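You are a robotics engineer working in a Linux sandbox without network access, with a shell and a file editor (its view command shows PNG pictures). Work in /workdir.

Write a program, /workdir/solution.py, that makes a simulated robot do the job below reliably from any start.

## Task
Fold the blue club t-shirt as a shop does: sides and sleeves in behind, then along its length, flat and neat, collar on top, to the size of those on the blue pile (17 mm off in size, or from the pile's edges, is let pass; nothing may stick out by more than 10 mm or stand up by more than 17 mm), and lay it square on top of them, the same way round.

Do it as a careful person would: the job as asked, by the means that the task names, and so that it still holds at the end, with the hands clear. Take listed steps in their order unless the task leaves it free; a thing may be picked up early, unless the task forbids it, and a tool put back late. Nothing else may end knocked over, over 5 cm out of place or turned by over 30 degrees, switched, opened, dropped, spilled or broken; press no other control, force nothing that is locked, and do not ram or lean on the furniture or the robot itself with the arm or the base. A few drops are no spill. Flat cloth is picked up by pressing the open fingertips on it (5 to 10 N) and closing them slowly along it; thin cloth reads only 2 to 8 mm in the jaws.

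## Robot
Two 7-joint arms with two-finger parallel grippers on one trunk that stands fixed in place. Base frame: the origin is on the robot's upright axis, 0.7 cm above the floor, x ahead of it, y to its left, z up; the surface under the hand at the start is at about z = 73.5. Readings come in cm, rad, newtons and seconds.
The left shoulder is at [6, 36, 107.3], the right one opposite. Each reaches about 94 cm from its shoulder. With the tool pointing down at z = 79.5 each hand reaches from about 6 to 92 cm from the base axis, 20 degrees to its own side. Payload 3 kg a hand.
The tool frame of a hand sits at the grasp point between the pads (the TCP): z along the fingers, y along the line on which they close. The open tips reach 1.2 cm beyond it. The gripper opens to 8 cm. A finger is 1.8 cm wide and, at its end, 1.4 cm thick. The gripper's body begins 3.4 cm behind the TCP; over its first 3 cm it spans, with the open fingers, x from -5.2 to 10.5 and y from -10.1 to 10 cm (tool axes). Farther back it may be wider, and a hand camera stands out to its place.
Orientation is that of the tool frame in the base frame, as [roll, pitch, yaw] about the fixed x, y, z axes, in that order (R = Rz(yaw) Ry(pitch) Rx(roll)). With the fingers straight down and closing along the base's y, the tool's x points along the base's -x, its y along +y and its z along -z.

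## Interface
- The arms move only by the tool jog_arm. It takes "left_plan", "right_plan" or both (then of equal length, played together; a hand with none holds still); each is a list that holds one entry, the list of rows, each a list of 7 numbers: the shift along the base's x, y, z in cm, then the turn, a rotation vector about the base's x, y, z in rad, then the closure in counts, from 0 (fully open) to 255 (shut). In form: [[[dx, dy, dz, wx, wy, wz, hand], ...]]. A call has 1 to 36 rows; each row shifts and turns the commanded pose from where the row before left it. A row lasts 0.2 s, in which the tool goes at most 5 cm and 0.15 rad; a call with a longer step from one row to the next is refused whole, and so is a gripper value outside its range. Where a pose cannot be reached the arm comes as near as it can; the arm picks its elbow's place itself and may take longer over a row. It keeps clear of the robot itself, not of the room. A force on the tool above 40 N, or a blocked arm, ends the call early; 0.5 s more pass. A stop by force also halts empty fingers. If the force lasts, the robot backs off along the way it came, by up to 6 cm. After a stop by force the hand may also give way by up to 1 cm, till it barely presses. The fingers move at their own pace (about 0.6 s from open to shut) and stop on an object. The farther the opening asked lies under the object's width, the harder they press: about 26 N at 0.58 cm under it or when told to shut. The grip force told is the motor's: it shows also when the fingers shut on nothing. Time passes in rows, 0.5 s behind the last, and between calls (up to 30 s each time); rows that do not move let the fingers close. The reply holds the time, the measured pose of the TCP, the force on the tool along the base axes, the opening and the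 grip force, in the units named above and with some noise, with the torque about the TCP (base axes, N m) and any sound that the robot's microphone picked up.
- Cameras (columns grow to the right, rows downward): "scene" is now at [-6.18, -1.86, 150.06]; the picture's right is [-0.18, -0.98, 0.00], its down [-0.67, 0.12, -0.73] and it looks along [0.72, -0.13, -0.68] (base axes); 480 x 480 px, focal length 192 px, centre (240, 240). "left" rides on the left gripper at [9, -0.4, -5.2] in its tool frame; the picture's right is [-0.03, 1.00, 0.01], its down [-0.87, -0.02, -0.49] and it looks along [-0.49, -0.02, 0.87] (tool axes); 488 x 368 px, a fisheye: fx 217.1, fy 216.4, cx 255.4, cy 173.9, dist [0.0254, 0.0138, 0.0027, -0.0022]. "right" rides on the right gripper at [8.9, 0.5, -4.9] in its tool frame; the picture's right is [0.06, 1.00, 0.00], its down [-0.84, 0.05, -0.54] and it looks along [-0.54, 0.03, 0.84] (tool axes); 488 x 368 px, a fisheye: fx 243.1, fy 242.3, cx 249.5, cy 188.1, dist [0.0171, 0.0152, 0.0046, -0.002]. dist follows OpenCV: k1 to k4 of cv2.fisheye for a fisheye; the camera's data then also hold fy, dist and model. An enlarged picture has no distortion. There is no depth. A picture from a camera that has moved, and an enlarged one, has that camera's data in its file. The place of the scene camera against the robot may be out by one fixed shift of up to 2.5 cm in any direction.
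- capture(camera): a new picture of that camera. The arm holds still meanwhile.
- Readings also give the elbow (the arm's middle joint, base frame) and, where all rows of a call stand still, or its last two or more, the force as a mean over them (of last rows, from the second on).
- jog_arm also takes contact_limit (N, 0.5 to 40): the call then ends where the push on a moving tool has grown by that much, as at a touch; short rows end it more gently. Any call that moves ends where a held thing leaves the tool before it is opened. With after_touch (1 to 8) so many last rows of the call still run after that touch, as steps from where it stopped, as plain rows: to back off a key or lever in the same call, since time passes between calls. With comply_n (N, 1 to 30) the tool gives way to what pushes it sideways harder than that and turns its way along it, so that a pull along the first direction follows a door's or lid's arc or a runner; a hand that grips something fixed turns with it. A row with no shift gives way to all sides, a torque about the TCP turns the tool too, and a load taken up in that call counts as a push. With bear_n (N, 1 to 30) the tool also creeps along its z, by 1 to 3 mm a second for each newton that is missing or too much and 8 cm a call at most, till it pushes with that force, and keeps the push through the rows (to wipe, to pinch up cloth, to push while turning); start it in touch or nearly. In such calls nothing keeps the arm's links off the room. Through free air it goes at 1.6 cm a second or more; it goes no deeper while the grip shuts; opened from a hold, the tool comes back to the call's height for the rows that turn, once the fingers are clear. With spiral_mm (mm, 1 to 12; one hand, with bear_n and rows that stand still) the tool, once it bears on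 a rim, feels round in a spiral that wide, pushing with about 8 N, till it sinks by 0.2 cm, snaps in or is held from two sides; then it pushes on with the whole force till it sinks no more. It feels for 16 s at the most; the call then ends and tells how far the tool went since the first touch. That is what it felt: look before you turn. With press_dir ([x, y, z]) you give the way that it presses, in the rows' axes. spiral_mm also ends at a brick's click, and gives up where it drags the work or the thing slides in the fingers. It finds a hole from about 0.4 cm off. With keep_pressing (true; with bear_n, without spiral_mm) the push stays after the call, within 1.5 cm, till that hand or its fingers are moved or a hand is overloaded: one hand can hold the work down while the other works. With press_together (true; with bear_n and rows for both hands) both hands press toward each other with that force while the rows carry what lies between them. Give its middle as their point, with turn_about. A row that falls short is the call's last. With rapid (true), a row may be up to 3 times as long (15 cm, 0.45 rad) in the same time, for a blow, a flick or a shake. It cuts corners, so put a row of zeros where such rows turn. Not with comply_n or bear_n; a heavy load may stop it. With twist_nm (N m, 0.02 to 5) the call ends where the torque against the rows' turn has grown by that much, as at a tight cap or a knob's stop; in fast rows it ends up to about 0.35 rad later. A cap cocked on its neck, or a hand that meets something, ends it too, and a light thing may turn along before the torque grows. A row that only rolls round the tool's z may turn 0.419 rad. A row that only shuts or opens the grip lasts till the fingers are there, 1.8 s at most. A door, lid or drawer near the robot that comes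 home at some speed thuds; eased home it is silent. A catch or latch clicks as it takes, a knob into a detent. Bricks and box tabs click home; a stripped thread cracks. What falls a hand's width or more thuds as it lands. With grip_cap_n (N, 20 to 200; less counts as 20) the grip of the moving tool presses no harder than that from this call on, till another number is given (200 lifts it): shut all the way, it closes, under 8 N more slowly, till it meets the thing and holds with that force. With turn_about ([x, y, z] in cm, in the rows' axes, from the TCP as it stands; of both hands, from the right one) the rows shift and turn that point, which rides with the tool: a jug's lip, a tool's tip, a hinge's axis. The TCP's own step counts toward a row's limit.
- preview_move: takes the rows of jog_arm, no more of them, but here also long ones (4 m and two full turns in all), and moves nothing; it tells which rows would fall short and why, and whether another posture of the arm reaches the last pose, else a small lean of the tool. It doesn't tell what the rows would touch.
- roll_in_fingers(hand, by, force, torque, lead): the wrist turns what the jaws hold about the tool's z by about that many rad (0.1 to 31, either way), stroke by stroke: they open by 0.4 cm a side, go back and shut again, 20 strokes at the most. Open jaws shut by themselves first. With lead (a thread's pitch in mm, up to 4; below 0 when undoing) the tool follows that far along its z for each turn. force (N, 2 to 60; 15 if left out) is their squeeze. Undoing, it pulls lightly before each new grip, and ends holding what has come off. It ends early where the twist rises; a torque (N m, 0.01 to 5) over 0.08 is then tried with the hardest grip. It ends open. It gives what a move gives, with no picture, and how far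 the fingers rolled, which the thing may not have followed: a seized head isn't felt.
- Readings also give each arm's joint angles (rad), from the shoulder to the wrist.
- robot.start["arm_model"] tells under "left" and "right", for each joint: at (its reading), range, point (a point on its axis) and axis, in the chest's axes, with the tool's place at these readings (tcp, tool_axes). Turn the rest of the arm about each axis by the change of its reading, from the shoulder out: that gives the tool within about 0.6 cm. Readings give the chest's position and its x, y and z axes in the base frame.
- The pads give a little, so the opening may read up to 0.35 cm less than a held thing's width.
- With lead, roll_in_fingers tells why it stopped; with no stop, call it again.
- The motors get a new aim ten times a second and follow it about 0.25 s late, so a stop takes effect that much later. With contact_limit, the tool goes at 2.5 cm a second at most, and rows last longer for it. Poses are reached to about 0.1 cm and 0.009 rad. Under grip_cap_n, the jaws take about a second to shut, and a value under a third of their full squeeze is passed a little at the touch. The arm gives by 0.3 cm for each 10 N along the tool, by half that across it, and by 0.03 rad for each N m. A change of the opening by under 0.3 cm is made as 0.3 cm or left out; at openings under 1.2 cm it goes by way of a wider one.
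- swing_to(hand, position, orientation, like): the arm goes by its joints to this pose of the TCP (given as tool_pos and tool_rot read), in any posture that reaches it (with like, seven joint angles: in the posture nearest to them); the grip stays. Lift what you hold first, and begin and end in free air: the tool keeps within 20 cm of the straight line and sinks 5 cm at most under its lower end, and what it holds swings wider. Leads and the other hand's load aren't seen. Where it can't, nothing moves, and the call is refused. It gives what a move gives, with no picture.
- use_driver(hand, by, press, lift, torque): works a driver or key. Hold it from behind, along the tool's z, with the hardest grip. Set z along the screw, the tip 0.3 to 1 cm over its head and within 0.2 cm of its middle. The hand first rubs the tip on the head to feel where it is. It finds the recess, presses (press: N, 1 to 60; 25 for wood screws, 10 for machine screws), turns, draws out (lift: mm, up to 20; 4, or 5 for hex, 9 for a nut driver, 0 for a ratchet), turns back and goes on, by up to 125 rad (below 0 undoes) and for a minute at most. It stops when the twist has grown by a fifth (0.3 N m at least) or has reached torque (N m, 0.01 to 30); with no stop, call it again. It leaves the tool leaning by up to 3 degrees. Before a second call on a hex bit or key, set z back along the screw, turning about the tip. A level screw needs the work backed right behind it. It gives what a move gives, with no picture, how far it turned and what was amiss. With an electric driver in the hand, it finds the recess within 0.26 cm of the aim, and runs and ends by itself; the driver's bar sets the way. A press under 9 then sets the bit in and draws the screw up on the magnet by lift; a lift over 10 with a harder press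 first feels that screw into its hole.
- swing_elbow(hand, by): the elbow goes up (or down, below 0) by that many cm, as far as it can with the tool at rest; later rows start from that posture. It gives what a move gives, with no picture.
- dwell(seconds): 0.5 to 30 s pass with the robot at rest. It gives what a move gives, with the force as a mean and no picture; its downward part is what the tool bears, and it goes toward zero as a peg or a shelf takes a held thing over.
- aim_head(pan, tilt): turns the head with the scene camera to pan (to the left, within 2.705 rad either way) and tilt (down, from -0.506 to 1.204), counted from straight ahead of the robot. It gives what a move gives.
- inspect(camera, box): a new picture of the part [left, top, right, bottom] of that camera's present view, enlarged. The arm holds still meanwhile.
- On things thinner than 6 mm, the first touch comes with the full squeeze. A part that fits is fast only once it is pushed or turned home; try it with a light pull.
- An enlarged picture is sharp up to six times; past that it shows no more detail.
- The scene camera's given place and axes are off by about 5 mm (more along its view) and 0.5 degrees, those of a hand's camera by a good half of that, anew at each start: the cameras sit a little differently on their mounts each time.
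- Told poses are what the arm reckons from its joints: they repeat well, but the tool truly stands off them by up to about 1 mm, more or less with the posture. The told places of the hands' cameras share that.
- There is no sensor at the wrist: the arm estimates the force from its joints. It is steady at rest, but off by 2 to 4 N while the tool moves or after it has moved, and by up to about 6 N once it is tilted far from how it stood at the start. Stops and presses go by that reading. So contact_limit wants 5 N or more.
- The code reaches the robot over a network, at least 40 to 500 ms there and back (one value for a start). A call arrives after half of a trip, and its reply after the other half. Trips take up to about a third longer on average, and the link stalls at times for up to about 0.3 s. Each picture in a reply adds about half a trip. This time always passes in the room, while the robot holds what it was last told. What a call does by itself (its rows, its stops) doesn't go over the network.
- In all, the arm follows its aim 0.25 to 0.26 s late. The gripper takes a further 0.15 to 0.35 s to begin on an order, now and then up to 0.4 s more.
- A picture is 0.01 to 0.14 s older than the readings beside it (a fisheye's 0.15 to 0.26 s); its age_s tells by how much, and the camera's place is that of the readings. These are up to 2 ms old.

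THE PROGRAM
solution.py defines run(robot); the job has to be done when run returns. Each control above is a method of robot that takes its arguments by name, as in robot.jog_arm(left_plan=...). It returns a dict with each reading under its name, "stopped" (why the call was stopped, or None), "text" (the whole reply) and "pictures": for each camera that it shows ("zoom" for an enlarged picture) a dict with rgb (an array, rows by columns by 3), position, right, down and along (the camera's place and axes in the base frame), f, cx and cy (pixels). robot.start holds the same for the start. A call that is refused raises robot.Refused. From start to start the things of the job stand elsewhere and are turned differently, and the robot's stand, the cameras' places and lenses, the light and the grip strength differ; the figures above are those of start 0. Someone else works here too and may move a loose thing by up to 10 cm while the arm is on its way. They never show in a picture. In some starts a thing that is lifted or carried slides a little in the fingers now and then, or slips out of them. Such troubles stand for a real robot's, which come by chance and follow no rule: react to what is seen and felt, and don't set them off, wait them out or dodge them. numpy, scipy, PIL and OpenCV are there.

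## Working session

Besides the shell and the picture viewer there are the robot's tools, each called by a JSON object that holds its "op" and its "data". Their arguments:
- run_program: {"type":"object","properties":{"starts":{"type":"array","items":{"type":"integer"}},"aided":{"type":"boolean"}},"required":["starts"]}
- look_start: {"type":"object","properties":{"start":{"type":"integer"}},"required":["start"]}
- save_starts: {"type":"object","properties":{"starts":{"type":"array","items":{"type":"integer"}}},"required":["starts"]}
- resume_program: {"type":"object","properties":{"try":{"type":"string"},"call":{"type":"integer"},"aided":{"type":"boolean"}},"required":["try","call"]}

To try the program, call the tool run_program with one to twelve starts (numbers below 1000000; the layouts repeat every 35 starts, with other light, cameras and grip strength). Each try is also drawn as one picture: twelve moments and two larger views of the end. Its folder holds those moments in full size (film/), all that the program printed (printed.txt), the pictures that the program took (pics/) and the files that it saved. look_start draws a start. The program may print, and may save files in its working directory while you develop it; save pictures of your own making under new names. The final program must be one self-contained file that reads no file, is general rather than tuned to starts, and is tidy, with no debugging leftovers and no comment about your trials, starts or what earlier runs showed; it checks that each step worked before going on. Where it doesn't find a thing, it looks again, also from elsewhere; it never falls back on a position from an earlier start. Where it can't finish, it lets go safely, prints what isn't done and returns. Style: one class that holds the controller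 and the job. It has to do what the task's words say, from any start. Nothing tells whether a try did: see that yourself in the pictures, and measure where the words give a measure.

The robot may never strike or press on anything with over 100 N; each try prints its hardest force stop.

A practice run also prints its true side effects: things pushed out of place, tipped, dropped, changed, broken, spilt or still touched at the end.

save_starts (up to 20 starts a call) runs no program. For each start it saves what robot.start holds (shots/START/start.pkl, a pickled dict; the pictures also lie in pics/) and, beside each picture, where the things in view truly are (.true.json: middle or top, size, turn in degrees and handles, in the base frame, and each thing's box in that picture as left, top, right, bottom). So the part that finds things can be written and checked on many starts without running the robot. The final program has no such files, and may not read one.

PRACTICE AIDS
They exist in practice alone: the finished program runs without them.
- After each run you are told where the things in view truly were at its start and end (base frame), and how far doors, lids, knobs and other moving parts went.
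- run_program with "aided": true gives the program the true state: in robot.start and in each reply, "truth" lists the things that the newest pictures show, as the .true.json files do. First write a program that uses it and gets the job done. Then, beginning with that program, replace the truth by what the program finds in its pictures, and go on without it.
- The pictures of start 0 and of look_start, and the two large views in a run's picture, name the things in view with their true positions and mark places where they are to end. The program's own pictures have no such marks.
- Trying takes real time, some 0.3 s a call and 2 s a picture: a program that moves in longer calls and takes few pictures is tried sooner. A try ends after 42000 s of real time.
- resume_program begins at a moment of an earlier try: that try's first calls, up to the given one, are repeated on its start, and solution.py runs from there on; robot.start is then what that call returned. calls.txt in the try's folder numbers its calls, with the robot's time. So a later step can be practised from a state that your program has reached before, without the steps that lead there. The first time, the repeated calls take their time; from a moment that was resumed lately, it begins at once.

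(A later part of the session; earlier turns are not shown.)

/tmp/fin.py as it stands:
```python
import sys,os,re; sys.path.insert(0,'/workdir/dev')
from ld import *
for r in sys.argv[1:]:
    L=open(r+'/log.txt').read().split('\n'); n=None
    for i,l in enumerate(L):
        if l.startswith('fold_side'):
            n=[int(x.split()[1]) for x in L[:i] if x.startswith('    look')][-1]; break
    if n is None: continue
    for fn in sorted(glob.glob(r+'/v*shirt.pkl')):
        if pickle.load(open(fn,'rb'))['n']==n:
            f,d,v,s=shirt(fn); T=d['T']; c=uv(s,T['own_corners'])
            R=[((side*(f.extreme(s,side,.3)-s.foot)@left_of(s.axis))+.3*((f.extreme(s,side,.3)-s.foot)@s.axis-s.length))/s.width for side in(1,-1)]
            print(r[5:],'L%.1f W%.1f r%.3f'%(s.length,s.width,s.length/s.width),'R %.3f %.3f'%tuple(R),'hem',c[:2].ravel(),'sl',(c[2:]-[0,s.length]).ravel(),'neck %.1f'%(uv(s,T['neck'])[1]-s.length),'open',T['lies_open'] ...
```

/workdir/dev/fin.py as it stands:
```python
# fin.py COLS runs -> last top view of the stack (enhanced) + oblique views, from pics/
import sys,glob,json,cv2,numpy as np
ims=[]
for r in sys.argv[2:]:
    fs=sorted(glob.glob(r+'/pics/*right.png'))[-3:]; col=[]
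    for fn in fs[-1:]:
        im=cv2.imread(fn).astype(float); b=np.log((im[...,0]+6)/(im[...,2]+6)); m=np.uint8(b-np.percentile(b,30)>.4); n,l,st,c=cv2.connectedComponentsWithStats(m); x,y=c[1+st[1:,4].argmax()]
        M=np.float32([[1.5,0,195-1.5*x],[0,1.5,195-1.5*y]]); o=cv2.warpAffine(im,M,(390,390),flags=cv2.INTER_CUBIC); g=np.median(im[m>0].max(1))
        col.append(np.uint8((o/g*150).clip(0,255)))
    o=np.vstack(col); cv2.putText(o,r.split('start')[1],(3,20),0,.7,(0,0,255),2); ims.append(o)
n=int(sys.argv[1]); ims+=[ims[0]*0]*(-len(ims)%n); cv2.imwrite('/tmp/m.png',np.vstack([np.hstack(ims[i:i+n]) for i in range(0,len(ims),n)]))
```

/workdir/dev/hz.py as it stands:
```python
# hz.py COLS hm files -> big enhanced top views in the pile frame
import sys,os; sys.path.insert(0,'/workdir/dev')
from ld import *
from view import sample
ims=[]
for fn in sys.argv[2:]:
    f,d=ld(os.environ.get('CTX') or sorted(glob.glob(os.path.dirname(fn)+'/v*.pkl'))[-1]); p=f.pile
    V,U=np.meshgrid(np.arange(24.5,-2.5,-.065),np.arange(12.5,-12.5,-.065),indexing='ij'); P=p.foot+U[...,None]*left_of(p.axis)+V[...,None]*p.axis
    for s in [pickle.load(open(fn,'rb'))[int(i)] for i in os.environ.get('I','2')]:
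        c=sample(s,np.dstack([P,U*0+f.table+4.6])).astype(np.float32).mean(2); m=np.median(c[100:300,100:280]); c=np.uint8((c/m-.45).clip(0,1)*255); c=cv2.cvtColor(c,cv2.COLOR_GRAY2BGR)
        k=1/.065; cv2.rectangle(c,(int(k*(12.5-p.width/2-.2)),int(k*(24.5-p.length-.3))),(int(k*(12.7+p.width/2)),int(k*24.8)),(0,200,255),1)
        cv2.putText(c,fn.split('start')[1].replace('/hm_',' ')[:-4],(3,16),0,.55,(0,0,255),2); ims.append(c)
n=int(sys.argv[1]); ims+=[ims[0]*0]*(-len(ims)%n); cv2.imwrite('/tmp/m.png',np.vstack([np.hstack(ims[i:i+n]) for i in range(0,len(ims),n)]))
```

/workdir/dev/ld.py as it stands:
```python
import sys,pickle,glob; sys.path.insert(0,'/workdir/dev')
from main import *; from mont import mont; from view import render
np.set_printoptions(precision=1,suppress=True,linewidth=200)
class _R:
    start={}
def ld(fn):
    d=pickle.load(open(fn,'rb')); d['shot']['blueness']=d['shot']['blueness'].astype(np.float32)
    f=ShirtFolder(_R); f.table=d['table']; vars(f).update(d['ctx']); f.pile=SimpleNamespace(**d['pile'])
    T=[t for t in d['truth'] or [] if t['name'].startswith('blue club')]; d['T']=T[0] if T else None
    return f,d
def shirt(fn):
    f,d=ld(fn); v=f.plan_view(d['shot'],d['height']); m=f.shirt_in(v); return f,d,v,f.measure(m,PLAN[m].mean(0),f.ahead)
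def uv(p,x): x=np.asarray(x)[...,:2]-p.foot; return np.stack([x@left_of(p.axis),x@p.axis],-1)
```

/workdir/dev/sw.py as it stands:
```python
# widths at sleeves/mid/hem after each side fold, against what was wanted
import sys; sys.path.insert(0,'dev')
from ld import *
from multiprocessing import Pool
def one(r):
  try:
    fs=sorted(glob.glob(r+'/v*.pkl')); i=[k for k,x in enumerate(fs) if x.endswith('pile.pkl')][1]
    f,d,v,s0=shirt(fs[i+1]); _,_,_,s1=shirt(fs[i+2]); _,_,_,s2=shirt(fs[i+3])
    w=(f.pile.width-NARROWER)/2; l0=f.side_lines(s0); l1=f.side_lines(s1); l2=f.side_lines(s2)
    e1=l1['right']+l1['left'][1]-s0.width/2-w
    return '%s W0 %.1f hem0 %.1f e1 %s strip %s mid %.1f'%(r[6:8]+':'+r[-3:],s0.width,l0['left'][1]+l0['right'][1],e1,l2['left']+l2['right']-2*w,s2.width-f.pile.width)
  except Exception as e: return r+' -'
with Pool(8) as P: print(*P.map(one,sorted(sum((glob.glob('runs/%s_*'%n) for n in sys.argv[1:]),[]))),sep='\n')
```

{"op": "run_program", "data": {"starts": [143,164,175,176,177,178,179,180,181,182,183,184]}}

```text
start 143: the program ran to its end; ended at 682 s after 345 calls; force stops 0; side effects: none; picture: runs/065_start143/film.png
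truly, at the start (base frame, cm): blue club t-shirt middle [47.4, 0.6, 77.7], its own corners (two of the hem, then the upper outer ends) [[49.2, 0.3, 75.2], [44.8, 5.3, 75.2], [41.9, 8.4, 75.6], [55.3, -5.3, 75.2]], the middle of its top edge [45.0, 11.9, 75.2], 24% lying open; folded club t-shirt middle [49.3, -30.5, 78.1]; green cleaner bottle middle [55.8, 49.5, 79.7], turned -118.0 degrees; folded club t-shirt middle [48.9, -31.3, 76.1]; pink leader spool middle [48.0, 48.7, 77.0], turned -127.0 degrees; white swab tube middle [52.8, 57.5, 78.7], turned -120.0 degrees; red spare spool middle [33.6, 47.4, 77.0], turned -41.0 degrees; purple wax stick middle [40.5, 60.1, 77.9], turned -101.0 degrees; amber oil dropper middle [47.3, 63.0, 79.3], turned -73.0 degrees
truly, at the end (base frame, cm): blue club t-shirt middle [47.4, -31.7, 79.3], its own corners (two of the hem, then the upper outer ends) [[56.9, -25.2, 79.3], [57.1, -32.2, 78.7], [47.2, -26.8, 79.3], [52.1, -36.1, 80.0]], the middle of its top edge [58.9, -29.1, 79.2], 26% lying open; green cleaner bottle middle [55.8, 49.5, 79.7], turned -118.0 degrees; folded club t-shirt middle [49.1, -30.6, 77.5]; white swab tube middle [52.8, 57.5, 78.7], turned -120.0 degrees; pink leader spool middle [48.0, 48.7, 77.0], turned -127.0 degrees; folded club t-shirt middle [48.9, -31.3, 75.9]; amber oil dropper middle [47.3, 63.0, 79.3], turned -73.0 degrees; purple wax stick middle [40.5, 60.1, 77.9], turned -101.0 degrees; red spare spool middle [33.6, 47.4, 77.0], turned -41.0 degrees; yellow grease jar middle [33.9, 59.6, 77.1], turned -74.0 degrees; blue washer tub middle [30.3, 53.6, 77.1], turned -77.0 degrees; orange bearing carton middle [27.0, 60.7, 77.2], turned -101.0 degrees

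start 164: the program ran to its end; ended at 480 s after 260 calls; force stops 1, the hardest at 40 N; side effects: none; picture: runs/065_start164/film.png
truly, at the start (base frame, cm): blue club t-shirt middle [61.7, 7.6, 76.7], its own corners (two of the hem, then the upper outer ends) [[63.5, 7.0, 74.2], [60.0, 12.6, 74.3], [57.7, 16.2, 74.7], [68.5, 0.4, 74.2]], the middle of its top edge [61.4, 19.1, 74.3], 24% lying open; folded club t-shirt middle [59.1, -38.9, 77.1]; pink leader spool middle [65.9, 44.0, 76.0], turned -120.0 degrees; folded club t-shirt middle [59.1, -39.8, 75.1]; red spare spool middle [57.0, 48.1, 76.0], turned -117.0 degrees; blue washer tub middle [46.9, 48.0, 76.1], turned -77.0 degrees; green cleaner bottle middle [74.4, 43.4, 78.7], turned -99.0 degrees; yellow grease jar middle [56.3, 56.3, 76.1], turned -80.0 degrees; purple wax stick middle [63.8, 57.0, 76.9], turned -110.0 degrees
truly, at the end (base frame, cm): blue club t-shirt middle [57.5, -40.6, 78.3], its own corners (two of the hem, then the upper outer ends) [[62.9, -30.6, 78.3], [64.7, -34.5, 78.3], [53.9, -35.3, 78.3], [62.7, -41.7, 79.3]], the middle of its top edge [66.9, -33.5, 78.7], 27% lying open; folded club t-shirt middle [58.9, -39.2, 76.5]; pink leader spool middle [65.9, 44.0, 76.0], turned -120.0 degrees; red spare spool middle [57.0, 48.1, 76.0], turned -117.0 degrees; folded club t-shirt middle [59.1, -39.8, 74.9]; green cleaner bottle middle [74.4, 43.4, 78.7], turned -99.0 degrees; blue washer tub middle [46.9, 48.0, 76.1], turned -77.0 degrees; purple wax stick middle [63.8, 57.0, 76.9], turned -110.0 degrees; yellow grease jar middle [56.3, 56.3, 76.1], turned -80.0 degrees; amber oil dropper middle [68.1, 60.6, 78.3], turned -82.0 degrees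; orange bearing carton middle [49.3, 63.2, 76.2], turned -88.0 degrees; white swab tube middle [78.7, 59.4, 77.7], turned -104.0 degrees

start 175: the program ran to its end; ended at 553 s after 314 calls; force stops 0; side effects: none; picture: runs/065_start175/film.png
truly, at the start (base frame, cm): blue club t-shirt middle [64.9, -3.9, 76.1], its own corners (two of the hem, then the upper outer ends) [[66.6, -4.9, 73.6], [64.1, 1.3, 73.6], [62.5, 5.2, 74.0], [70.4, -12.2, 73.6]], the middle of its top edge [66.6, 7.4, 73.6], 24% lying open; folded club t-shirt middle [67.0, -35.3, 76.5]; red spare spool middle [56.7, 46.0, 75.4], turned -76.0 degrees; folded club t-shirt middle [67.6, -35.9, 74.5]; pink leader spool middle [64.5, 49.7, 75.4], turned -142.0 degrees; blue washer tub middle [45.9, 48.4, 75.5], turned -52.0 degrees; green cleaner bottle middle [81.6, 49.6, 78.1], turned -148.0 degrees; purple wax stick middle [63.4, 57.4, 76.3], turned -141.0 degrees
truly, at the end (base frame, cm): blue club t-shirt middle [66.3, -37.3, 77.5], its own corners (two of the hem, then the upper outer ends) [[64.3, -27.0, 76.8], [70.1, -26.6, 76.9], [60.5, -35.8, 77.6], [71.5, -35.4, 77.7]], the middle of its top edge [67.8, -25.2, 76.9], 27% lying open; red spare spool middle [56.7, 46.0, 75.4], turned -76.0 degrees; folded club t-shirt middle [67.0, -35.4, 75.7]; pink leader spool middle [64.5, 49.7, 75.4], turned -142.0 degrees; folded club t-shirt middle [67.6, -35.9, 74.2]; blue washer tub middle [45.9, 48.4, 75.5], turned -52.0 degrees; purple wax stick middle [63.4, 57.4, 76.3], turned -141.0 degrees; orange bearing carton middle [48.3, 54.2, 75.6], turned -121.0 degrees; yellow grease jar middle [55.5, 59.2, 75.5], turned -88.0 degrees; amber oil dropper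 middle [69.9, 57.5, 77.7], turned -110.0 degrees; green cleaner bottle middle [81.6, 49.6, 78.1], turned -148.0 degrees; white swab tube middle [75.9, 58.5, 77.1], turned -51.0 degrees

start 176: the program ran to its end; ended at 487 s after 260 calls; force stops 0; side effects: none; picture: runs/065_start176/film.png
truly, at the start (base frame, cm): blue club t-shirt middle [63.2, -6.4, 77.7], its own corners (two of the hem, then the upper outer ends) [[64.8, -7.5, 75.3], [62.8, -1.1, 75.3], [61.6, 2.9, 75.7], [67.9, -15.1, 75.2]], the middle of its top edge [65.9, 4.8, 75.3], 24% lying open; folded club t-shirt middle [47.5, -40.4, 78.1]; folded club t-shirt middle [46.7, -40.7, 76.1]; pink leader spool middle [66.8, 40.9, 77.0], turned -50.0 degrees; red spare spool middle [58.7, 40.7, 77.0], turned -98.0 degrees; amber oil dropper middle [68.0, 48.4, 79.3], turned -86.0 degrees; green cleaner bottle middle [75.9, 47.3, 79.7], turned -130.0 degrees; blue washer tub middle [52.2, 46.8, 77.1], turned -73.0 degrees; yellow grease jar middle [56.0, 51.8, 77.1], turned -139.0 degrees; purple wax stick middle [63.0, 54.4, 77.9], turned -60.0 degrees; white swab tube middle [80.5, 53.7, 78.7], turned -40.0 degrees
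truly, at the end (base frame, cm): blue club t-shirt middle [47.1, -40.5, 79.3], its own corners (two of the hem, then the upper outer ends) [[57.6, -39.3, 78.9], [51.9, -46.2, 78.7], [48.9, -40.8, 79.4], [49.4, -46.0, 80.0]], the middle of its top edge [58.4, -46.2, 78.1], 31% lying open; red spare spool middle [58.7, 40.7, 77.0], turned -98.0 degrees; pink leader spool middle [66.8, 40.9, 77.0], turned -50.0 degrees; folded club t-shirt middle [47.4, -40.4, 77.6]; blue washer tub middle [52.2, 46.8, 77.1], turned -73.0 degrees; amber oil dropper middle [68.0, 48.4, 79.3], turned -86.0 degrees; folded club t-shirt middle [46.7, -40.7, 75.9]; yellow grease jar middle [56.0, 51.8, 77.1], turned -139.0 degrees; purple wax stick middle [63.0, 54.4, 77.9], turned -60.0 degrees; green cleaner bottle middle [75.9, 47.3, 79.7], turned -130.0 degrees; orange bearing carton middle [50.2, 56.9, 77.2], turned -80.0 degrees; white swab tube middle [80.5, 53.7, 78.7], turned -40.0 degrees

start 177: the program ran to its end; ended at 591 s after 296 calls; force stops 0; side effects: none; picture: runs/065_start177/film.png
truly, at the start (base frame, cm): blue club t-shirt middle [74.8, -7.4, 75.8], its own corners (two of the hem, then the upper outer ends) [[76.5, -8.2, 73.3], [73.5, -2.3, 73.3], [71.5, 1.5, 73.7], [80.9, -15.2, 73.3]], the middle of its top edge [75.5, 4.0, 73.3], 24% lying open; blue washer tub middle [50.0, 39.2, 75.2], turned -37.0 degrees; pink leader spool middle [64.7, 36.6, 75.1], turned -119.0 degrees; red spare spool middle [58.8, 41.6, 75.1], turned -89.0 degrees; orange bearing carton middle [43.1, 41.8, 75.3], turned -74.0 degrees; green cleaner bottle middle [74.5, 39.9, 77.8], turned -65.0 degrees; purple wax stick middle [56.4, 48.9, 76.0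], turned -42.0 degrees; yellow grease jar middle [49.7, 49.8, 75.2], turned -79.0 degrees; amber oil dropper middle [61.8, 52.2, 77.4], turned -55.0 degrees; white swab tube middle [68.3, 53.6, 76.8], turned -78.0 degrees
truly, at the end (base frame, cm): blue club t-shirt middle [81.8, -37.9, 77.3], its own corners (two of the hem, then the upper outer ends) [[92.0, -39.0, 77.4], [90.1, -43.5, 77.1], [85.9, -34.1, 77.3], [82.8, -43.3, 77.4]], the middle of its top edge [93.5, -41.6, 77.7], 28% lying open; pink leader spool middle [64.7, 36.6, 75.1], turned -119.0 degrees; red spare spool middle [58.8, 41.6, 75.1], turned -89.0 degrees; blue washer tub middle [50.0, 39.2, 75.2], turned -37.0 degrees; purple wax stick middle [56.4, 48.9, 76.0], turned -42.0 degrees; green cleaner bottle middle [74.5, 39.9, 77.8], turned -65.0 degrees; amber oil dropper middle [61.8, 52.2, 77.4], turned -55.0 degrees; yellow grease jar middle [49.7, 49.8, 75.2], turned -79.0 degrees; orange bearing carton middle [43.1, 41.8, 75.3], turned -74.0 degrees; white swab tube middle [68.3, 53.6, 76.8], turned -78.0 degrees; folded club t-shirt middle [83.3, -38.5, 75.5]; folded club t-shirt middle [82.8, -38.9, 73.9]

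start 178: the program ran to its end; ended at 485 s after 272 calls; force stops 0; side effects: none; picture: runs/065_start178/film.png
truly, at the start (base frame, cm): blue club t-shirt middle [47.4, 0.6, 77.7], its own corners (two of the hem, then the upper outer ends) [[49.2, 0.3, 75.2], [44.8, 5.3, 75.2], [41.9, 8.4, 75.6], [55.3, -5.3, 75.2]], the middle of its top edge [45.0, 11.9, 75.2], 24% lying open; folded club t-shirt middle [49.3, -30.5, 78.1]; folded club t-shirt middle [48.9, -31.3, 76.1]; green cleaner bottle middle [55.8, 49.5, 79.7], turned -118.0 degrees; pink leader spool middle [48.0, 48.7, 77.0], turned -127.0 degrees; red spare spool middle [33.6, 47.4, 77.0], turned -41.0 degrees; white swab tube middle [52.8, 57.5, 78.7], turned -120.0 degrees
truly, at the end (base frame, cm): blue club t-shirt middle [47.8, -31.6, 79.2], its own corners (two of the hem, then the upper outer ends) [[57.4, -26.5, 79.4], [57.6, -33.5, 79.1], [50.1, -27.7, 79.0], [52.3, -35.8, 80.2]], the middle of its top edge [58.6, -26.5, 79.4], 29% lying open; green cleaner bottle middle [55.8, 49.5, 79.7], turned -118.0 degrees; folded club t-shirt middle [49.1, -30.8, 77.4]; white swab tube middle [52.8, 57.5, 78.7], turned -120.0 degrees; pink leader spool middle [48.0, 48.7, 77.0], turned -127.0 degrees; folded club t-shirt middle [48.9, -31.4, 75.8]; amber oil dropper middle [47.3, 63.0, 79.3], turned -73.0 degrees; purple wax stick middle [40.5, 60.1, 77.9], turned -101.0 degrees; red spare spool middle [33.6, 47.4, 77.0], turned -41.0 degrees; yellow grease jar middle [33.9, 59.6, 77.1], turned -74.0 degrees; blue washer tub middle [30.3, 53.6, 77.1], turned -77.0 degrees; orange bearing carton middle [27.0, 60.7, 77.2], turned -101.0 degrees

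start 179: the program ran to its end; ended at 576 s after 308 calls; force stops 0; side effects: none; picture: runs/065_start179/film.png
truly, at the start (base frame, cm): blue club t-shirt middle [53.7, 3.8, 77.6], its own corners (two of the hem, then the upper outer ends) [[55.5, 3.3, 75.2], [51.5, 8.6, 75.2], [48.8, 11.9, 75.6], [61.1, -2.7, 75.1]], the middle of its top edge [52.2, 15.2, 75.2], 24% lying open; folded club t-shirt middle [59.4, -28.2, 78.0]; folded club t-shirt middle [59.5, -29.0, 76.0]; pink leader spool middle [50.8, 48.3, 76.9], turned -78.0 degrees; green cleaner bottle middle [61.2, 53.1, 79.6], turned -105.0 degrees; white swab tube middle [53.3, 55.8, 78.6], turned -132.0 degrees; red spare spool middle [33.3, 44.7, 76.9], turned -30.0 degrees
truly, at the end (base frame, cm): blue club t-shirt middle [58.2, -29.1, 79.0], its own corners (two of the hem, then the upper outer ends) [[65.3, -19.9, 80.1], [67.2, -23.2, 78.7], [56.8, -25.0, 78.9], [64.0, -32.2, 79.4]], the middle of its top edge [65.0, -20.3, 80.4], 27% lying open; green cleaner bottle middle [61.2, 53.1, 79.6], turned -105.0 degrees; white swab tube middle [53.3, 55.8, 78.6], turned -132.0 degrees; folded club t-shirt middle [59.2, -28.4, 77.3]; pink leader spool middle [50.8, 48.3, 76.9], turned -78.0 degrees; folded club t-shirt middle [59.4, -29.0, 75.8]; amber oil dropper middle [50.2, 61.6, 79.3], turned -117.0 degrees; purple wax stick middle [42.4, 56.9, 77.8], turned -128.0 degrees; red spare spool middle [33.3, 44.7, 76.9], turned -30.0 degrees; yellow grease jar middle [36.4, 60.1, 77.0], turned -85.0 degrees; orange bearing carton middle [28.6, 59.3, 77.1], turned -84.0 degrees; blue washer tub middle [26.1, 48.3, 77.0], turned -48.0 degrees

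start 180: the program ran to its end; ended at 471 s after 266 calls; force stops 0; side effects: none; picture: runs/065_start180/film.png
truly, at the start (base frame, cm): blue club t-shirt middle [68.2, 0.5, 77.0], its own corners (two of the hem, then the upper outer ends) [[69.6, -0.8, 74.5], [68.8, 5.8, 74.5], [68.2, 10.0, 74.9], [71.3, -8.8, 74.5]], the middle of its top edge [72.8, 11.1, 74.5], 24% lying open; blue washer tub middle [58.9, 45.2, 76.4], turned -71.0 degrees; folded club t-shirt middle [68.6, -34.6, 77.4]; red spare spool middle [64.5, 48.3, 76.3], turned -97.0 degrees; folded club t-shirt middle [67.9, -34.9, 75.4]; pink leader spool middle [73.0, 45.7, 76.3], turned -104.0 degrees; orange bearing carton middle [61.7, 56.4, 76.5], turned -113.0 degrees
truly, at the end (base frame, cm): blue club t-shirt middle [67.7, -33.8, 78.6], its own corners (two of the hem, then the upper outer ends) [[78.4, -37.1, 78.6], [75.5, -40.5, 78.7], [71.1, -30.8, 78.4], [67.8, -39.2, 78.9]], the middle of its top edge [77.5, -38.8, 78.7], 27% lying open; blue washer tub middle [58.9, 45.2, 76.4], turned -71.0 degrees; red spare spool middle [64.5, 48.3, 76.3], turned -97.0 degrees; folded club t-shirt middle [68.5, -34.5, 76.8]; folded club t-shirt middle [67.8, -34.9, 75.2]; orange bearing carton middle [61.7, 56.4, 76.5], turned -113.0 degrees; pink leader spool middle [73.0, 45.7, 76.3], turned -104.0 degrees; purple wax stick middle [70.9, 57.0, 77.2], turned -111.0 degrees; yellow grease jar middle [65.9, 61.0, 76.4], turned -73.0 degrees; green cleaner bottle middle [82.6, 54.1, 79.0], turned -127.0 degrees; amber oil dropper middle [78.5, 60.2, 78.6], turned -134.0 degrees; white swab tube middle [89.2, 55.4, 78.0], turned -80.0 degrees

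start 181: the program ran to its end; ended at 645 s after 365 calls; force stops 0; side effects: none; picture: runs/065_start181/film.png
truly, at the start (base frame, cm): blue club t-shirt middle [62.7, 4.7, 77.5], its own corners (two of the hem, then the upper outer ends) [[64.4, 3.9, 75.1], [61.6, 10.0, 75.1], [59.7, 13.7, 75.5], [68.6, -3.1, 75.1]], the middle of its top edge [63.7, 16.2, 75.1], 24% lying open; green cleaner bottle middle [72.8, 44.9, 79.6], turned -89.0 degrees; red spare spool middle [53.2, 49.0, 76.9], turned -84.0 degrees; pink leader spool middle [67.7, 49.4, 76.9], turned -141.0 degrees; amber oil dropper middle [65.2, 56.8, 79.2], turned -97.0 degrees; purple wax stick middle [60.3, 58.0, 77.8], turned -120.0 degrees; white swab tube middle [71.0, 56.7, 78.6], turned -107.0 degrees; blue washer tub middle [42.6, 49.3, 77.0], turned -135.0 degrees; folded club t-shirt middle [65.0, -30.8, 78.0]; orange bearing carton middle [47.7, 58.0, 77.1], turned -104.0 degrees; folded club t-shirt middle [64.2, -31.1, 75.9]; yellow grease jar middle [53.9, 61.9, 77.0], turned -95.0 degrees
truly, at the end (base frame, cm): blue club t-shirt middle [62.6, -29.5, 79.1], its own corners (two of the hem, then the upper outer ends) [[72.4, -33.5, 79.2], [69.0, -33.6, 79.0], [65.9, -28.7, 79.0], [63.1, -33.9, 79.4]], the middle of its top edge [74.2, -32.3, 79.0], 26% lying open; folded club t-shirt middle [64.8, -30.6, 77.4]; red spare spool middle [53.2, 49.0, 76.9], turned -84.0 degrees; amber oil dropper middle [65.2, 56.8, 79.2], turned -97.0 degrees; green cleaner bottle middle [72.8, 44.9, 79.6], turned -89.0 degrees; pink leader spool middle [67.7, 49.4, 76.9], turned -141.0 degrees; purple wax stick middle [60.3, 58.0, 77.8], turned -120.0 degrees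; folded club t-shirt middle [64.2, -31.0, 75.8]; white swab tube middle [71.0, 56.7, 78.6], turned -107.0 degrees; yellow grease jar middle [53.9, 61.9, 77.0], turned -95.0 degrees; orange bearing carton middle [47.7, 58.0, 77.1], turned -104.0 degrees; blue washer tub middle [42.6, 49.3, 77.0], turned -135.0 degrees

start 182: the program ran to its end; ended at 1415 s after 701 calls; force stops 0; side effects: none; picture: runs/065_start182/film.png
truly, at the start (base frame, cm): blue club t-shirt middle [59.1, -12.7, 76.4], its own corners (two of the hem, then the upper outer ends) [[60.8, -13.5, 74.0], [57.8, -7.5, 74.0], [55.9, -3.8, 74.4], [65.2, -20.5, 73.9]], the middle of its top edge [59.8, -1.2, 74.0], 24% lying open; folded club t-shirt middle [49.3, -43.8, 76.8]; folded club t-shirt middle [48.8, -44.4, 74.8]; blue washer tub middle [50.0, 40.5, 75.8], turned -68.0 degrees; green cleaner bottle middle [77.6, 36.2, 78.4], turned -78.0 degrees; pink leader spool middle [65.9, 41.3, 75.7], turned -61.0 degrees; red spare spool middle [59.0, 43.4, 75.7], turned -57.0 degrees
truly, at the end (base frame, cm): blue club t-shirt middle [47.3, -44.1, 77.8], its own corners (two of the hem, then the upper outer ends) [[56.6, -42.0, 76.9], [58.3, -46.1, 77.3], [47.9, -41.0, 77.9], [49.4, -47.2, 78.4]], the middle of its top edge [58.8, -42.6, 78.4], 26% lying open; red spare spool middle [59.0, 43.4, 75.7], turned -57.0 degrees; pink leader spool middle [65.9, 41.3, 75.7], turned -61.0 degrees; blue washer tub middle [50.0, 40.5, 75.8], turned -68.0 degrees; folded club t-shirt middle [49.0, -43.8, 76.1]; purple wax stick middle [69.1, 48.8, 76.6], turned -118.0 degrees; amber oil dropper middle [74.8, 42.4, 78.1], turned -105.0 degrees; green cleaner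 bottle middle [77.6, 36.2, 78.4], turned -78.0 degrees; folded club t-shirt middle [48.8, -44.4, 74.6]; orange bearing carton middle [57.6, 53.6, 75.9], turned -106.0 degrees; yellow grease jar middle [65.0, 52.6, 75.8], turned -83.0 degrees; white swab tube middle [85.5, 43.8, 77.4], turned -82.0 degrees

start 183: the program ran to its end; ended at 510 s after 286 calls; force stops 1, the hardest at 40 N; side effects: none; picture: runs/065_start183/film.png
truly, at the start (base frame, cm): blue club t-shirt middle [67.6, 1.5, 77.2], its own corners (two of the hem, then the upper outer ends) [[69.2, 0.4, 74.7], [67.3, 6.8, 74.8], [66.0, 10.8, 75.2], [72.3, -7.2, 74.7]], the middle of its top edge [70.3, 12.7, 74.8], 24% lying open; blue washer tub middle [51.7, 39.2, 76.6], turned -142.0 degrees; red spare spool middle [58.4, 44.2, 76.5], turned -134.0 degrees; pink leader spool middle [72.9, 41.0, 76.5], turned -106.0 degrees; green cleaner bottle middle [82.7, 40.4, 79.2], turned -44.0 degrees; yellow grease jar middle [58.4, 50.7, 76.6], turned -78.0 degrees; orange bearing carton middle [50.5, 48.9, 76.7], turned -54.0 degrees; folded club t-shirt middle [66.7, -35.8, 77.6]; purple wax stick middle [66.0, 52.2, 77.4], turned -149.0 degrees; folded club t-shirt middle [66.5, -36.5, 75.6]; amber oil dropper middle [73.2, 55.8, 78.8], turned -122.0 degrees; white swab tube middle [79.8, 55.6, 78.2], turned -131.0 degrees
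truly, at the end (base frame, cm): blue club t-shirt middle [66.0, -35.9, 78.9], its own corners (two of the hem, then the upper outer ends) [[74.5, -28.9, 78.8], [74.6, -33.3, 79.1], [66.8, -31.4, 78.9], [71.4, -38.4, 79.2]], the middle of its top edge [76.6, -31.5, 78.7], 28% lying open; red spare spool middle [58.4, 44.2, 76.5], turned -134.0 degrees; blue washer tub middle [51.7, 39.2, 76.6], turned -142.0 degrees; yellow grease jar middle [58.4, 50.7, 76.6], turned -78.0 degrees; folded club t-shirt middle [66.5, -35.8, 77.0]; orange bearing carton middle [50.5, 48.9, 76.7], turned -54.0 degrees; purple wax stick middle [66.0, 52.2, 77.4], turned -149.0 degrees; folded club t-shirt middle [66.4, -36.6, 75.4]; pink leader spool middle [72.9, 41.0, 76.5], turned -106.0 degrees; amber oil dropper middle [73.2, 55.8, 78.8], turned -122.0 degrees; green cleaner bottle middle [82.7, 40.4, 79.2], turned -44.0 degrees; white swab tube middle [79.8, 55.6, 78.2], turned -131.0 degrees

start 184: the program ran to its end; ended at 513 s after 289 calls; force stops 0; side effects: none; picture: runs/065_start184/film.png
truly, at the start (base frame, cm): blue club t-shirt middle [53.8, 5.7, 76.2], its own corners (two of the hem, then the upper outer ends) [[55.4, 4.7, 73.7], [53.2, 11.0, 73.8], [51.8, 15.0, 74.2], [58.7, -2.8, 73.7]], the middle of its top edge [56.0, 17.0, 73.8], 24% lying open; folded club t-shirt middle [53.5, -30.0, 76.6]; folded club t-shirt middle [53.2, -30.8, 74.6]; red spare spool middle [51.4, 44.7, 75.5], turned -68.0 degrees; pink leader spool middle [63.7, 42.5, 75.5], turned -82.0 degrees; blue washer tub middle [50.2, 51.1, 75.6], turned -117.0 degrees; green cleaner bottle middle [75.0, 43.2, 78.2], turned -153.0 degrees
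truly, at the end (base frame, cm): blue club t-shirt middle [51.5, -30.3, 77.8], its own corners (two of the hem, then the upper outer ends) [[60.9, -25.3, 77.8], [61.5, -29.4, 77.8], [53.3, -24.8, 77.8], [54.2, -32.7, 78.4]], the middle of its top edge [62.3, -25.6, 77.6], 27% lying open; pink leader spool middle [63.7, 42.5, 75.5], turned -82.0 degrees; folded club t-shirt middle [53.3, -30.0, 75.9]; purple wax stick middle [58.9, 55.7, 76.4], turned -99.0 degrees; amber oil dropper middle [68.9, 51.8, 77.8], turned -70.0 degrees; red spare spool middle [51.4, 44.7, 75.5], turned -68.0 degrees; blue washer tub middle [50.2, 51.1, 75.6], turned -117.0 degrees; folded club t-shirt middle [53.1, -30.8, 74.4]; green cleaner bottle middle [75.0, 43.2, 78.2], turned -153.0 degrees; yellow grease jar middle [53.6, 59.7, 75.6], turned -109.0 degrees; white swab tube middle [73.4, 58.0, 77.2], turned -124.0 degrees; orange bearing carton middle [46.8, 57.0, 75.7], turned -103.0 degrees
```

```bash
cd /workdir; cp dev/main.py solution.py; for r in runs/065_*; do echo "== ${r: -3} w$(sed -n '/^carry/,$p' $r/log.txt | grep -m1 ' rel ' | awk '{print $NF}') tweaks $(grep -c '^tweak' $r/log.txt)"; grep -h "setback\|Trying\|Not done\|STOP\|Error\|passed its" $r/log.txt | cut -c1-90; grep "  stack" $r/log.txt | sed -n '1p;$p' | uniq; done; python3 dev/fin.py 4 runs/065_*; python3 -c "
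import cv2; i=cv2.imread('/tmp/m.png'); cv2.imwrite('/tmp/m.png',cv2.resize(i,None,fx=.8,fy=.8,interpolation=cv2.INTER_AREA))"
```

```text
== 143 w1.05 tweaks 4
    stack 267 L-0.7-1.4 R+0.2+0.0 F+0.8+0.2 C-0.6-0.3 p1.1 bulge 0.6 e+0.3
    stack 340 L-0.5-1.5 R+0.3+0.2 F+0.9+0.5 C-0.9-0.3 p1.2 bulge 0.8 e+0.3
== 164 w0.8 tweaks 1
      > 35 jog_arm stopped in row 1 (right hand): the force on the tool passed its limit a
    stack 237 L-0.8-1.5 R+0.5+0.1 F+0.6+0.2 C-0.7-0.9 p1.2 bulge 0.8 e-0.2
    stack 255 L-0.5-0.7 R+0.3-0.3 F+0.7+0.4 C-0.7-0.7 p0.7 bulge 0.5 e+0.1
== 175 w0.84 tweaks 4
    stack 235 L-0.6-1.2 R+0.0-0.2 F+0.6+0.7 C-0.5-0.6 p0.9 bulge 0.9 e+0.0
    stack 309 L+0.0-0.4 R-0.3-1.0 F+0.4+0.8 C-0.2-0.1 p0.7 bulge 0.6 e+0.2
== 176 w0.76 tweaks 1
The side fold had a setback: a pose was out of reach.
    stack 235 L-0.4-1.3 R+1.0+1.4 F+0.1-0.8 C+1.0+1.2 p1.3 bulge 0.9 e+0.3
    stack 255 L+0.4-0.0 R+0.3+0.7 F+0.1-0.3 C+1.5+1.2 p0.8 bulge 0.9 e+0.3
== 177 w0.48 tweaks 2
    stack 240 L+0.2-0.4 R-0.5-0.2 F-1.3-1.2 C+1.8+1.8 p1.5 bulge 0.9 e+0.3
    stack 291 L-0.1-0.2 R-0.4-0.2 F+0.8+0.7 C-0.2+0.2 p0.5 bulge 0.3 e+0.4
== 178 w0.75 tweaks 2
    stack 231 L-1.1-1.7 R+1.7+2.1 F+0.5-0.9 C+0.7+0.3 p1.9 bulge 0.9 e+0.2
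    stack 267 L+0.2+0.2 R+0.7+0.9 F+1.2+0.4 C+0.1+0.3 p0.6 bulge 0.9 e+0.2
== 179 w0.78 tweaks 2
    stack 267 L+0.4-0.2 R-0.5+0.2 F+0.7-0.1 C-1.0-0.7 p0.8 bulge 0.8 e+0.1
    stack 303 L+0.4+0.1 R-0.4-0.3 F+0.2-0.2 C-0.9-0.5 p0.6 bulge 0.5 e-0.1
== 180 w0.74 tweaks 1
    stack 239 L+1.3-0.9 R-0.6+0.9 F-1.1-1.5 C+0.5+1.4 p1.5 bulge 0.6 e+0.1
    stack 261 L+0.8-0.3 R-0.6+0.4 F+0.3-0.0 C-0.4+0.5 p0.7 bulge 0.9 e-0.1
== 181 w1.19 tweaks 3
    stack 265 L-0.0-0.8 R-1.7-0.1 F+0.6+0.3 C-0.8-0.1 p1.4 bulge 0.6 e-0.1
    stack 360 L-1.0-0.3 R-0.8-1.1 F+0.9+1.3 C-1.2-1.1 p1.2 bulge 0.6 e-0.4
== 182 w0.83 tweaks 6
The side fold had a setback: a pose was out of reach.
Trying again: the shirt does not lie flat and square on the pile.
The side fold had a setback: a pose was out of reach.
    stack 272 L-0.0-1.4 R+0.3+0.1 F+0.2-0.8 C-1.2-0.4 p1.1 bulge 0.8 e+0.1
    stack 696 L-0.3-0.6 R+0.1-0.2 F+0.4+0.6 C-0.1-0.2 p0.4 bulge 0.7 e+0.2
== 183 w0.76 tweaks 1
      > 35 jog_arm stopped in row 1 (right hand): the force on the tool passed its limit a
    stack 261 L-0.1-0.4 R-0.2+0.4 F-0.8-1.0 C+0.3+0.7 p0.8 bulge 0.5 e+0.0
    stack 281 L-0.3-0.3 R-0.1+0.2 F-0.4-0.5 C+0.5+0.6 p0.6 bulge 0.7 e+0.1
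== 184 w0.72 tweaks 1
    stack 266 L-0.0-0.2 R-1.0-0.4 F-0.9-0.9 C+0.8+1.6 p1.3 bulge 0.5 e-0.0
    stack 284 L-0.0+0.1 R-1.0-0.6 F+1.1+0.9 C-0.4-0.3 p0.8 bulge 0.5 e+0.2
```

View /tmp/m.png

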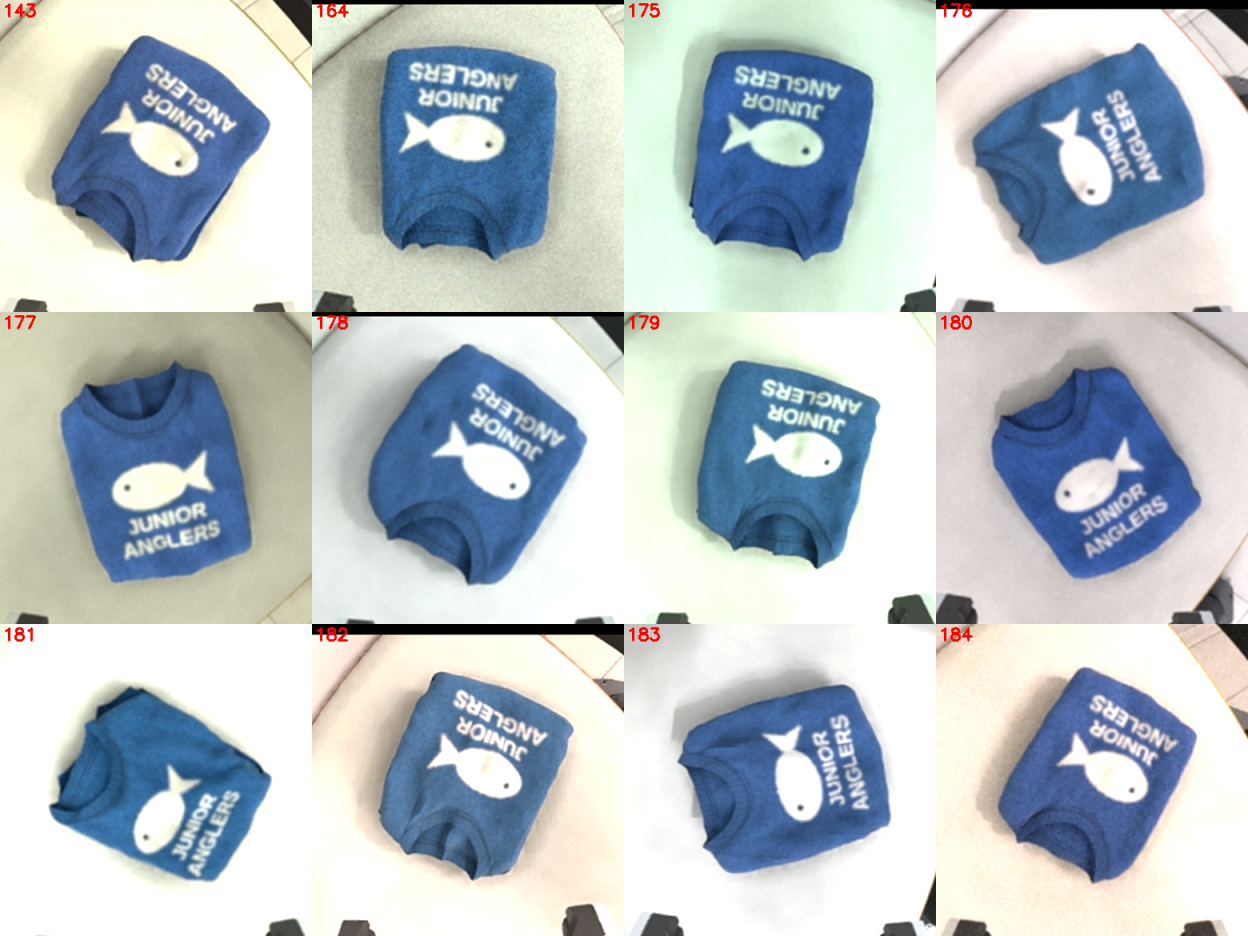

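```bash
cd /workdir; python3 dev/sw.py 065 | cut -c4-6,24-; grep -A6 "^fold_side.*left" runs/065_start176/log.txt | cut -c1-150; grep -m1 -A5 "^fold_side.*left" runs/065_start182/log.txt | cut -c1-150; for n in 182 181 143; do grep "  stack\| rel " runs/065_start$n/log.txt | head -10 | cut -c5-58 | paste - - ; echo; done; python3 dev/hz.py 5 runs/065_start181/hm_0[37]* runs/065_start182/hm_0[37]* runs/065_start143/hm_07*; python3 -c "
import cv2; i=cv2.imread('/tmp/m.png'); cv2.imwrite('/tmp/m.png',cv2.resize(i,None,fx=.7,fy=.7,interpolation=cv2.INTER_AREA))"
```

```text
1434 e1 [-0.6  0.3] strip [0.1 1. ] mid -0.9
1646 e1 [0.4 1. ] strip [0.  0.4] mid -1.2
1759 e1 [-0.6 -0.7] strip [ 0.2 -0.2] mid -2.2
1761 e1 [-0.1  0.5] strip [0.5 1.7] mid -0.4
1773 e1 [-0.6  0. ] strip [0.6 1.6] mid -0.6
1783 e1 [-1.5 -0.8] strip [0.6 0.6] mid -1.1
1798 e1 [-1.1 -0.4] strip [0.4 0.2] mid -1.4
1809 e1 [-0.7  0.4] strip [0.9 2. ] mid -0.2
1815 e1 [-2.  -0.7] strip [-2.5 -0.3] mid -2.5
1820 e1 [-1.3 -1.4] strip [0.7 0.5] mid -1.0
1839 e1 [-0.2  0.5] strip [0.5 0.7] mid -1.1
1847 e1 [-1.2 -0.1] strip [-1.  1.] mid -1.1
fold_side n156 t286 real1476 left
    pinch 164 diff 0.09 l [72.3 19.6  1.4] lean0.00 F5 w0.25 r [40.8 15.8  1.5] lean0.00 F4 w0.29 dt 13.1
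      > 168 jog_arm right hand : row 4 (row 4: the arm would meet the other arm; short by 4.1 cm and 0.052 rad)
The side fold had a setback: a pose was out of reach.
      swing 170 left [ 0.1  0.7  0.5  1.6 -0.6  1.1 -2. ]
    look 175 c[58.3 -1.4] a-11.1 L42.1 W17.7 area 746 flat/sl 0 0.450 0.489 off -1.5 open None 
fold_length n175 t326 real1753
fold_side n190 t357 real2009 left
      > 191 preview_move right hand would fall short: row 19, 20 (row 19: the arm would meet the other arm; short by 18.8 cm and 0.209 rad)
    pinch 199 diff 0.02 l [75.3 17.   1.5] lean0.00 F5 w0.29 r [43.7 16.2  1.6] lean0.36 F5 w0.29 dt 9.8
      > 205 jog_arm left hand : row 9 (row 9: the arm would meet the other arm; short by 1.3 cm and 0.0 rad)
The side fold had a setback: a pose was out of reach.
      swing 208 left [-0.8  1.1  1.3  1.8 -1.1  1.3 -1. ]
rel [-0.1  5.2] w 0.83	stack 272 L-0.0-1.4 R+0.3+0.1 F+0.2-0.8 C-1.2-0.4 p1.1
rel [ 8.  16.5] w 0.35	stack 290 L+0.1-1.1 R+0.1-0.9 F+0.5-0.2 C-1.2-0.2 p0.9
stack 309 L-0.0-1.3 R+0.4-0.7 F+0.3-0.6 C-0.4-0.1 p1.0	rel [ 8.1 15.9] w 0.18
stack 327 L-0.0-1.0 R+0.4-1.1 F+0.4-0.6 C-0.6+0.0 p0.8	rel [-7.9 18.3] w 0.47
stack 346 L-0.0-1.7 R+0.6+0.3 F+0.5-0.6 C-0.7-0.2 p1.4	rel [0.  5.1] w 0.94

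rel [-0.   5.2] w 1.19	stack 265 L-0.0-0.8 R-1.7-0.1 F+0.6+0.3 C-0.8-0.1 p1.4
rel [-7.8  3.3] w 0.39	stack 287 L-2.0-1.7 R-0.0+0.4 F+0.9+1.3 C-0.8-1.1 p1.7
rel [ 7.9 10. ] w 0.21	stack 309 L-1.6-1.2 R-0.4+0.1 F+1.0+1.3 C-0.9-1.1 p1.3
rel [7.9 9.4] w 0.33	stack 331 L-1.0+0.6 R-0.9-0.8 F+0.9+1.3 C-1.2-1.1 p1.2
stack 360 L-1.0-0.3 R-0.8-1.1 F+0.9+1.3 C-1.2-1.1 p1.2	

rel [-0.1  5.2] w 1.05	stack 267 L-0.7-1.4 R+0.2+0.0 F+0.8+0.2 C-0.6-0.3 p1.1
rel [ 8. 14.] w 0.35	stack 285 L-0.4-0.9 R-0.1-1.2 F+0.7+0.5 C-0.6-0.3 p0.9
rel [-7.8 18.4] w 0.2	stack 303 L-0.5-1.2 R+0.1-0.1 F+0.8+0.5 C-0.9-0.1 p0.9
rel [ 8.  14.7] w 0.27	stack 322 L-0.4-1.0 R-0.0-1.2 F+0.7+0.6 C-0.8-0.4 p0.9
rel [-7.8 18.4] w 0.59	stack 340 L-0.5-1.5 R+0.3+0.2 F+0.9+0.5 C-0.9-0.3 p1.2
```

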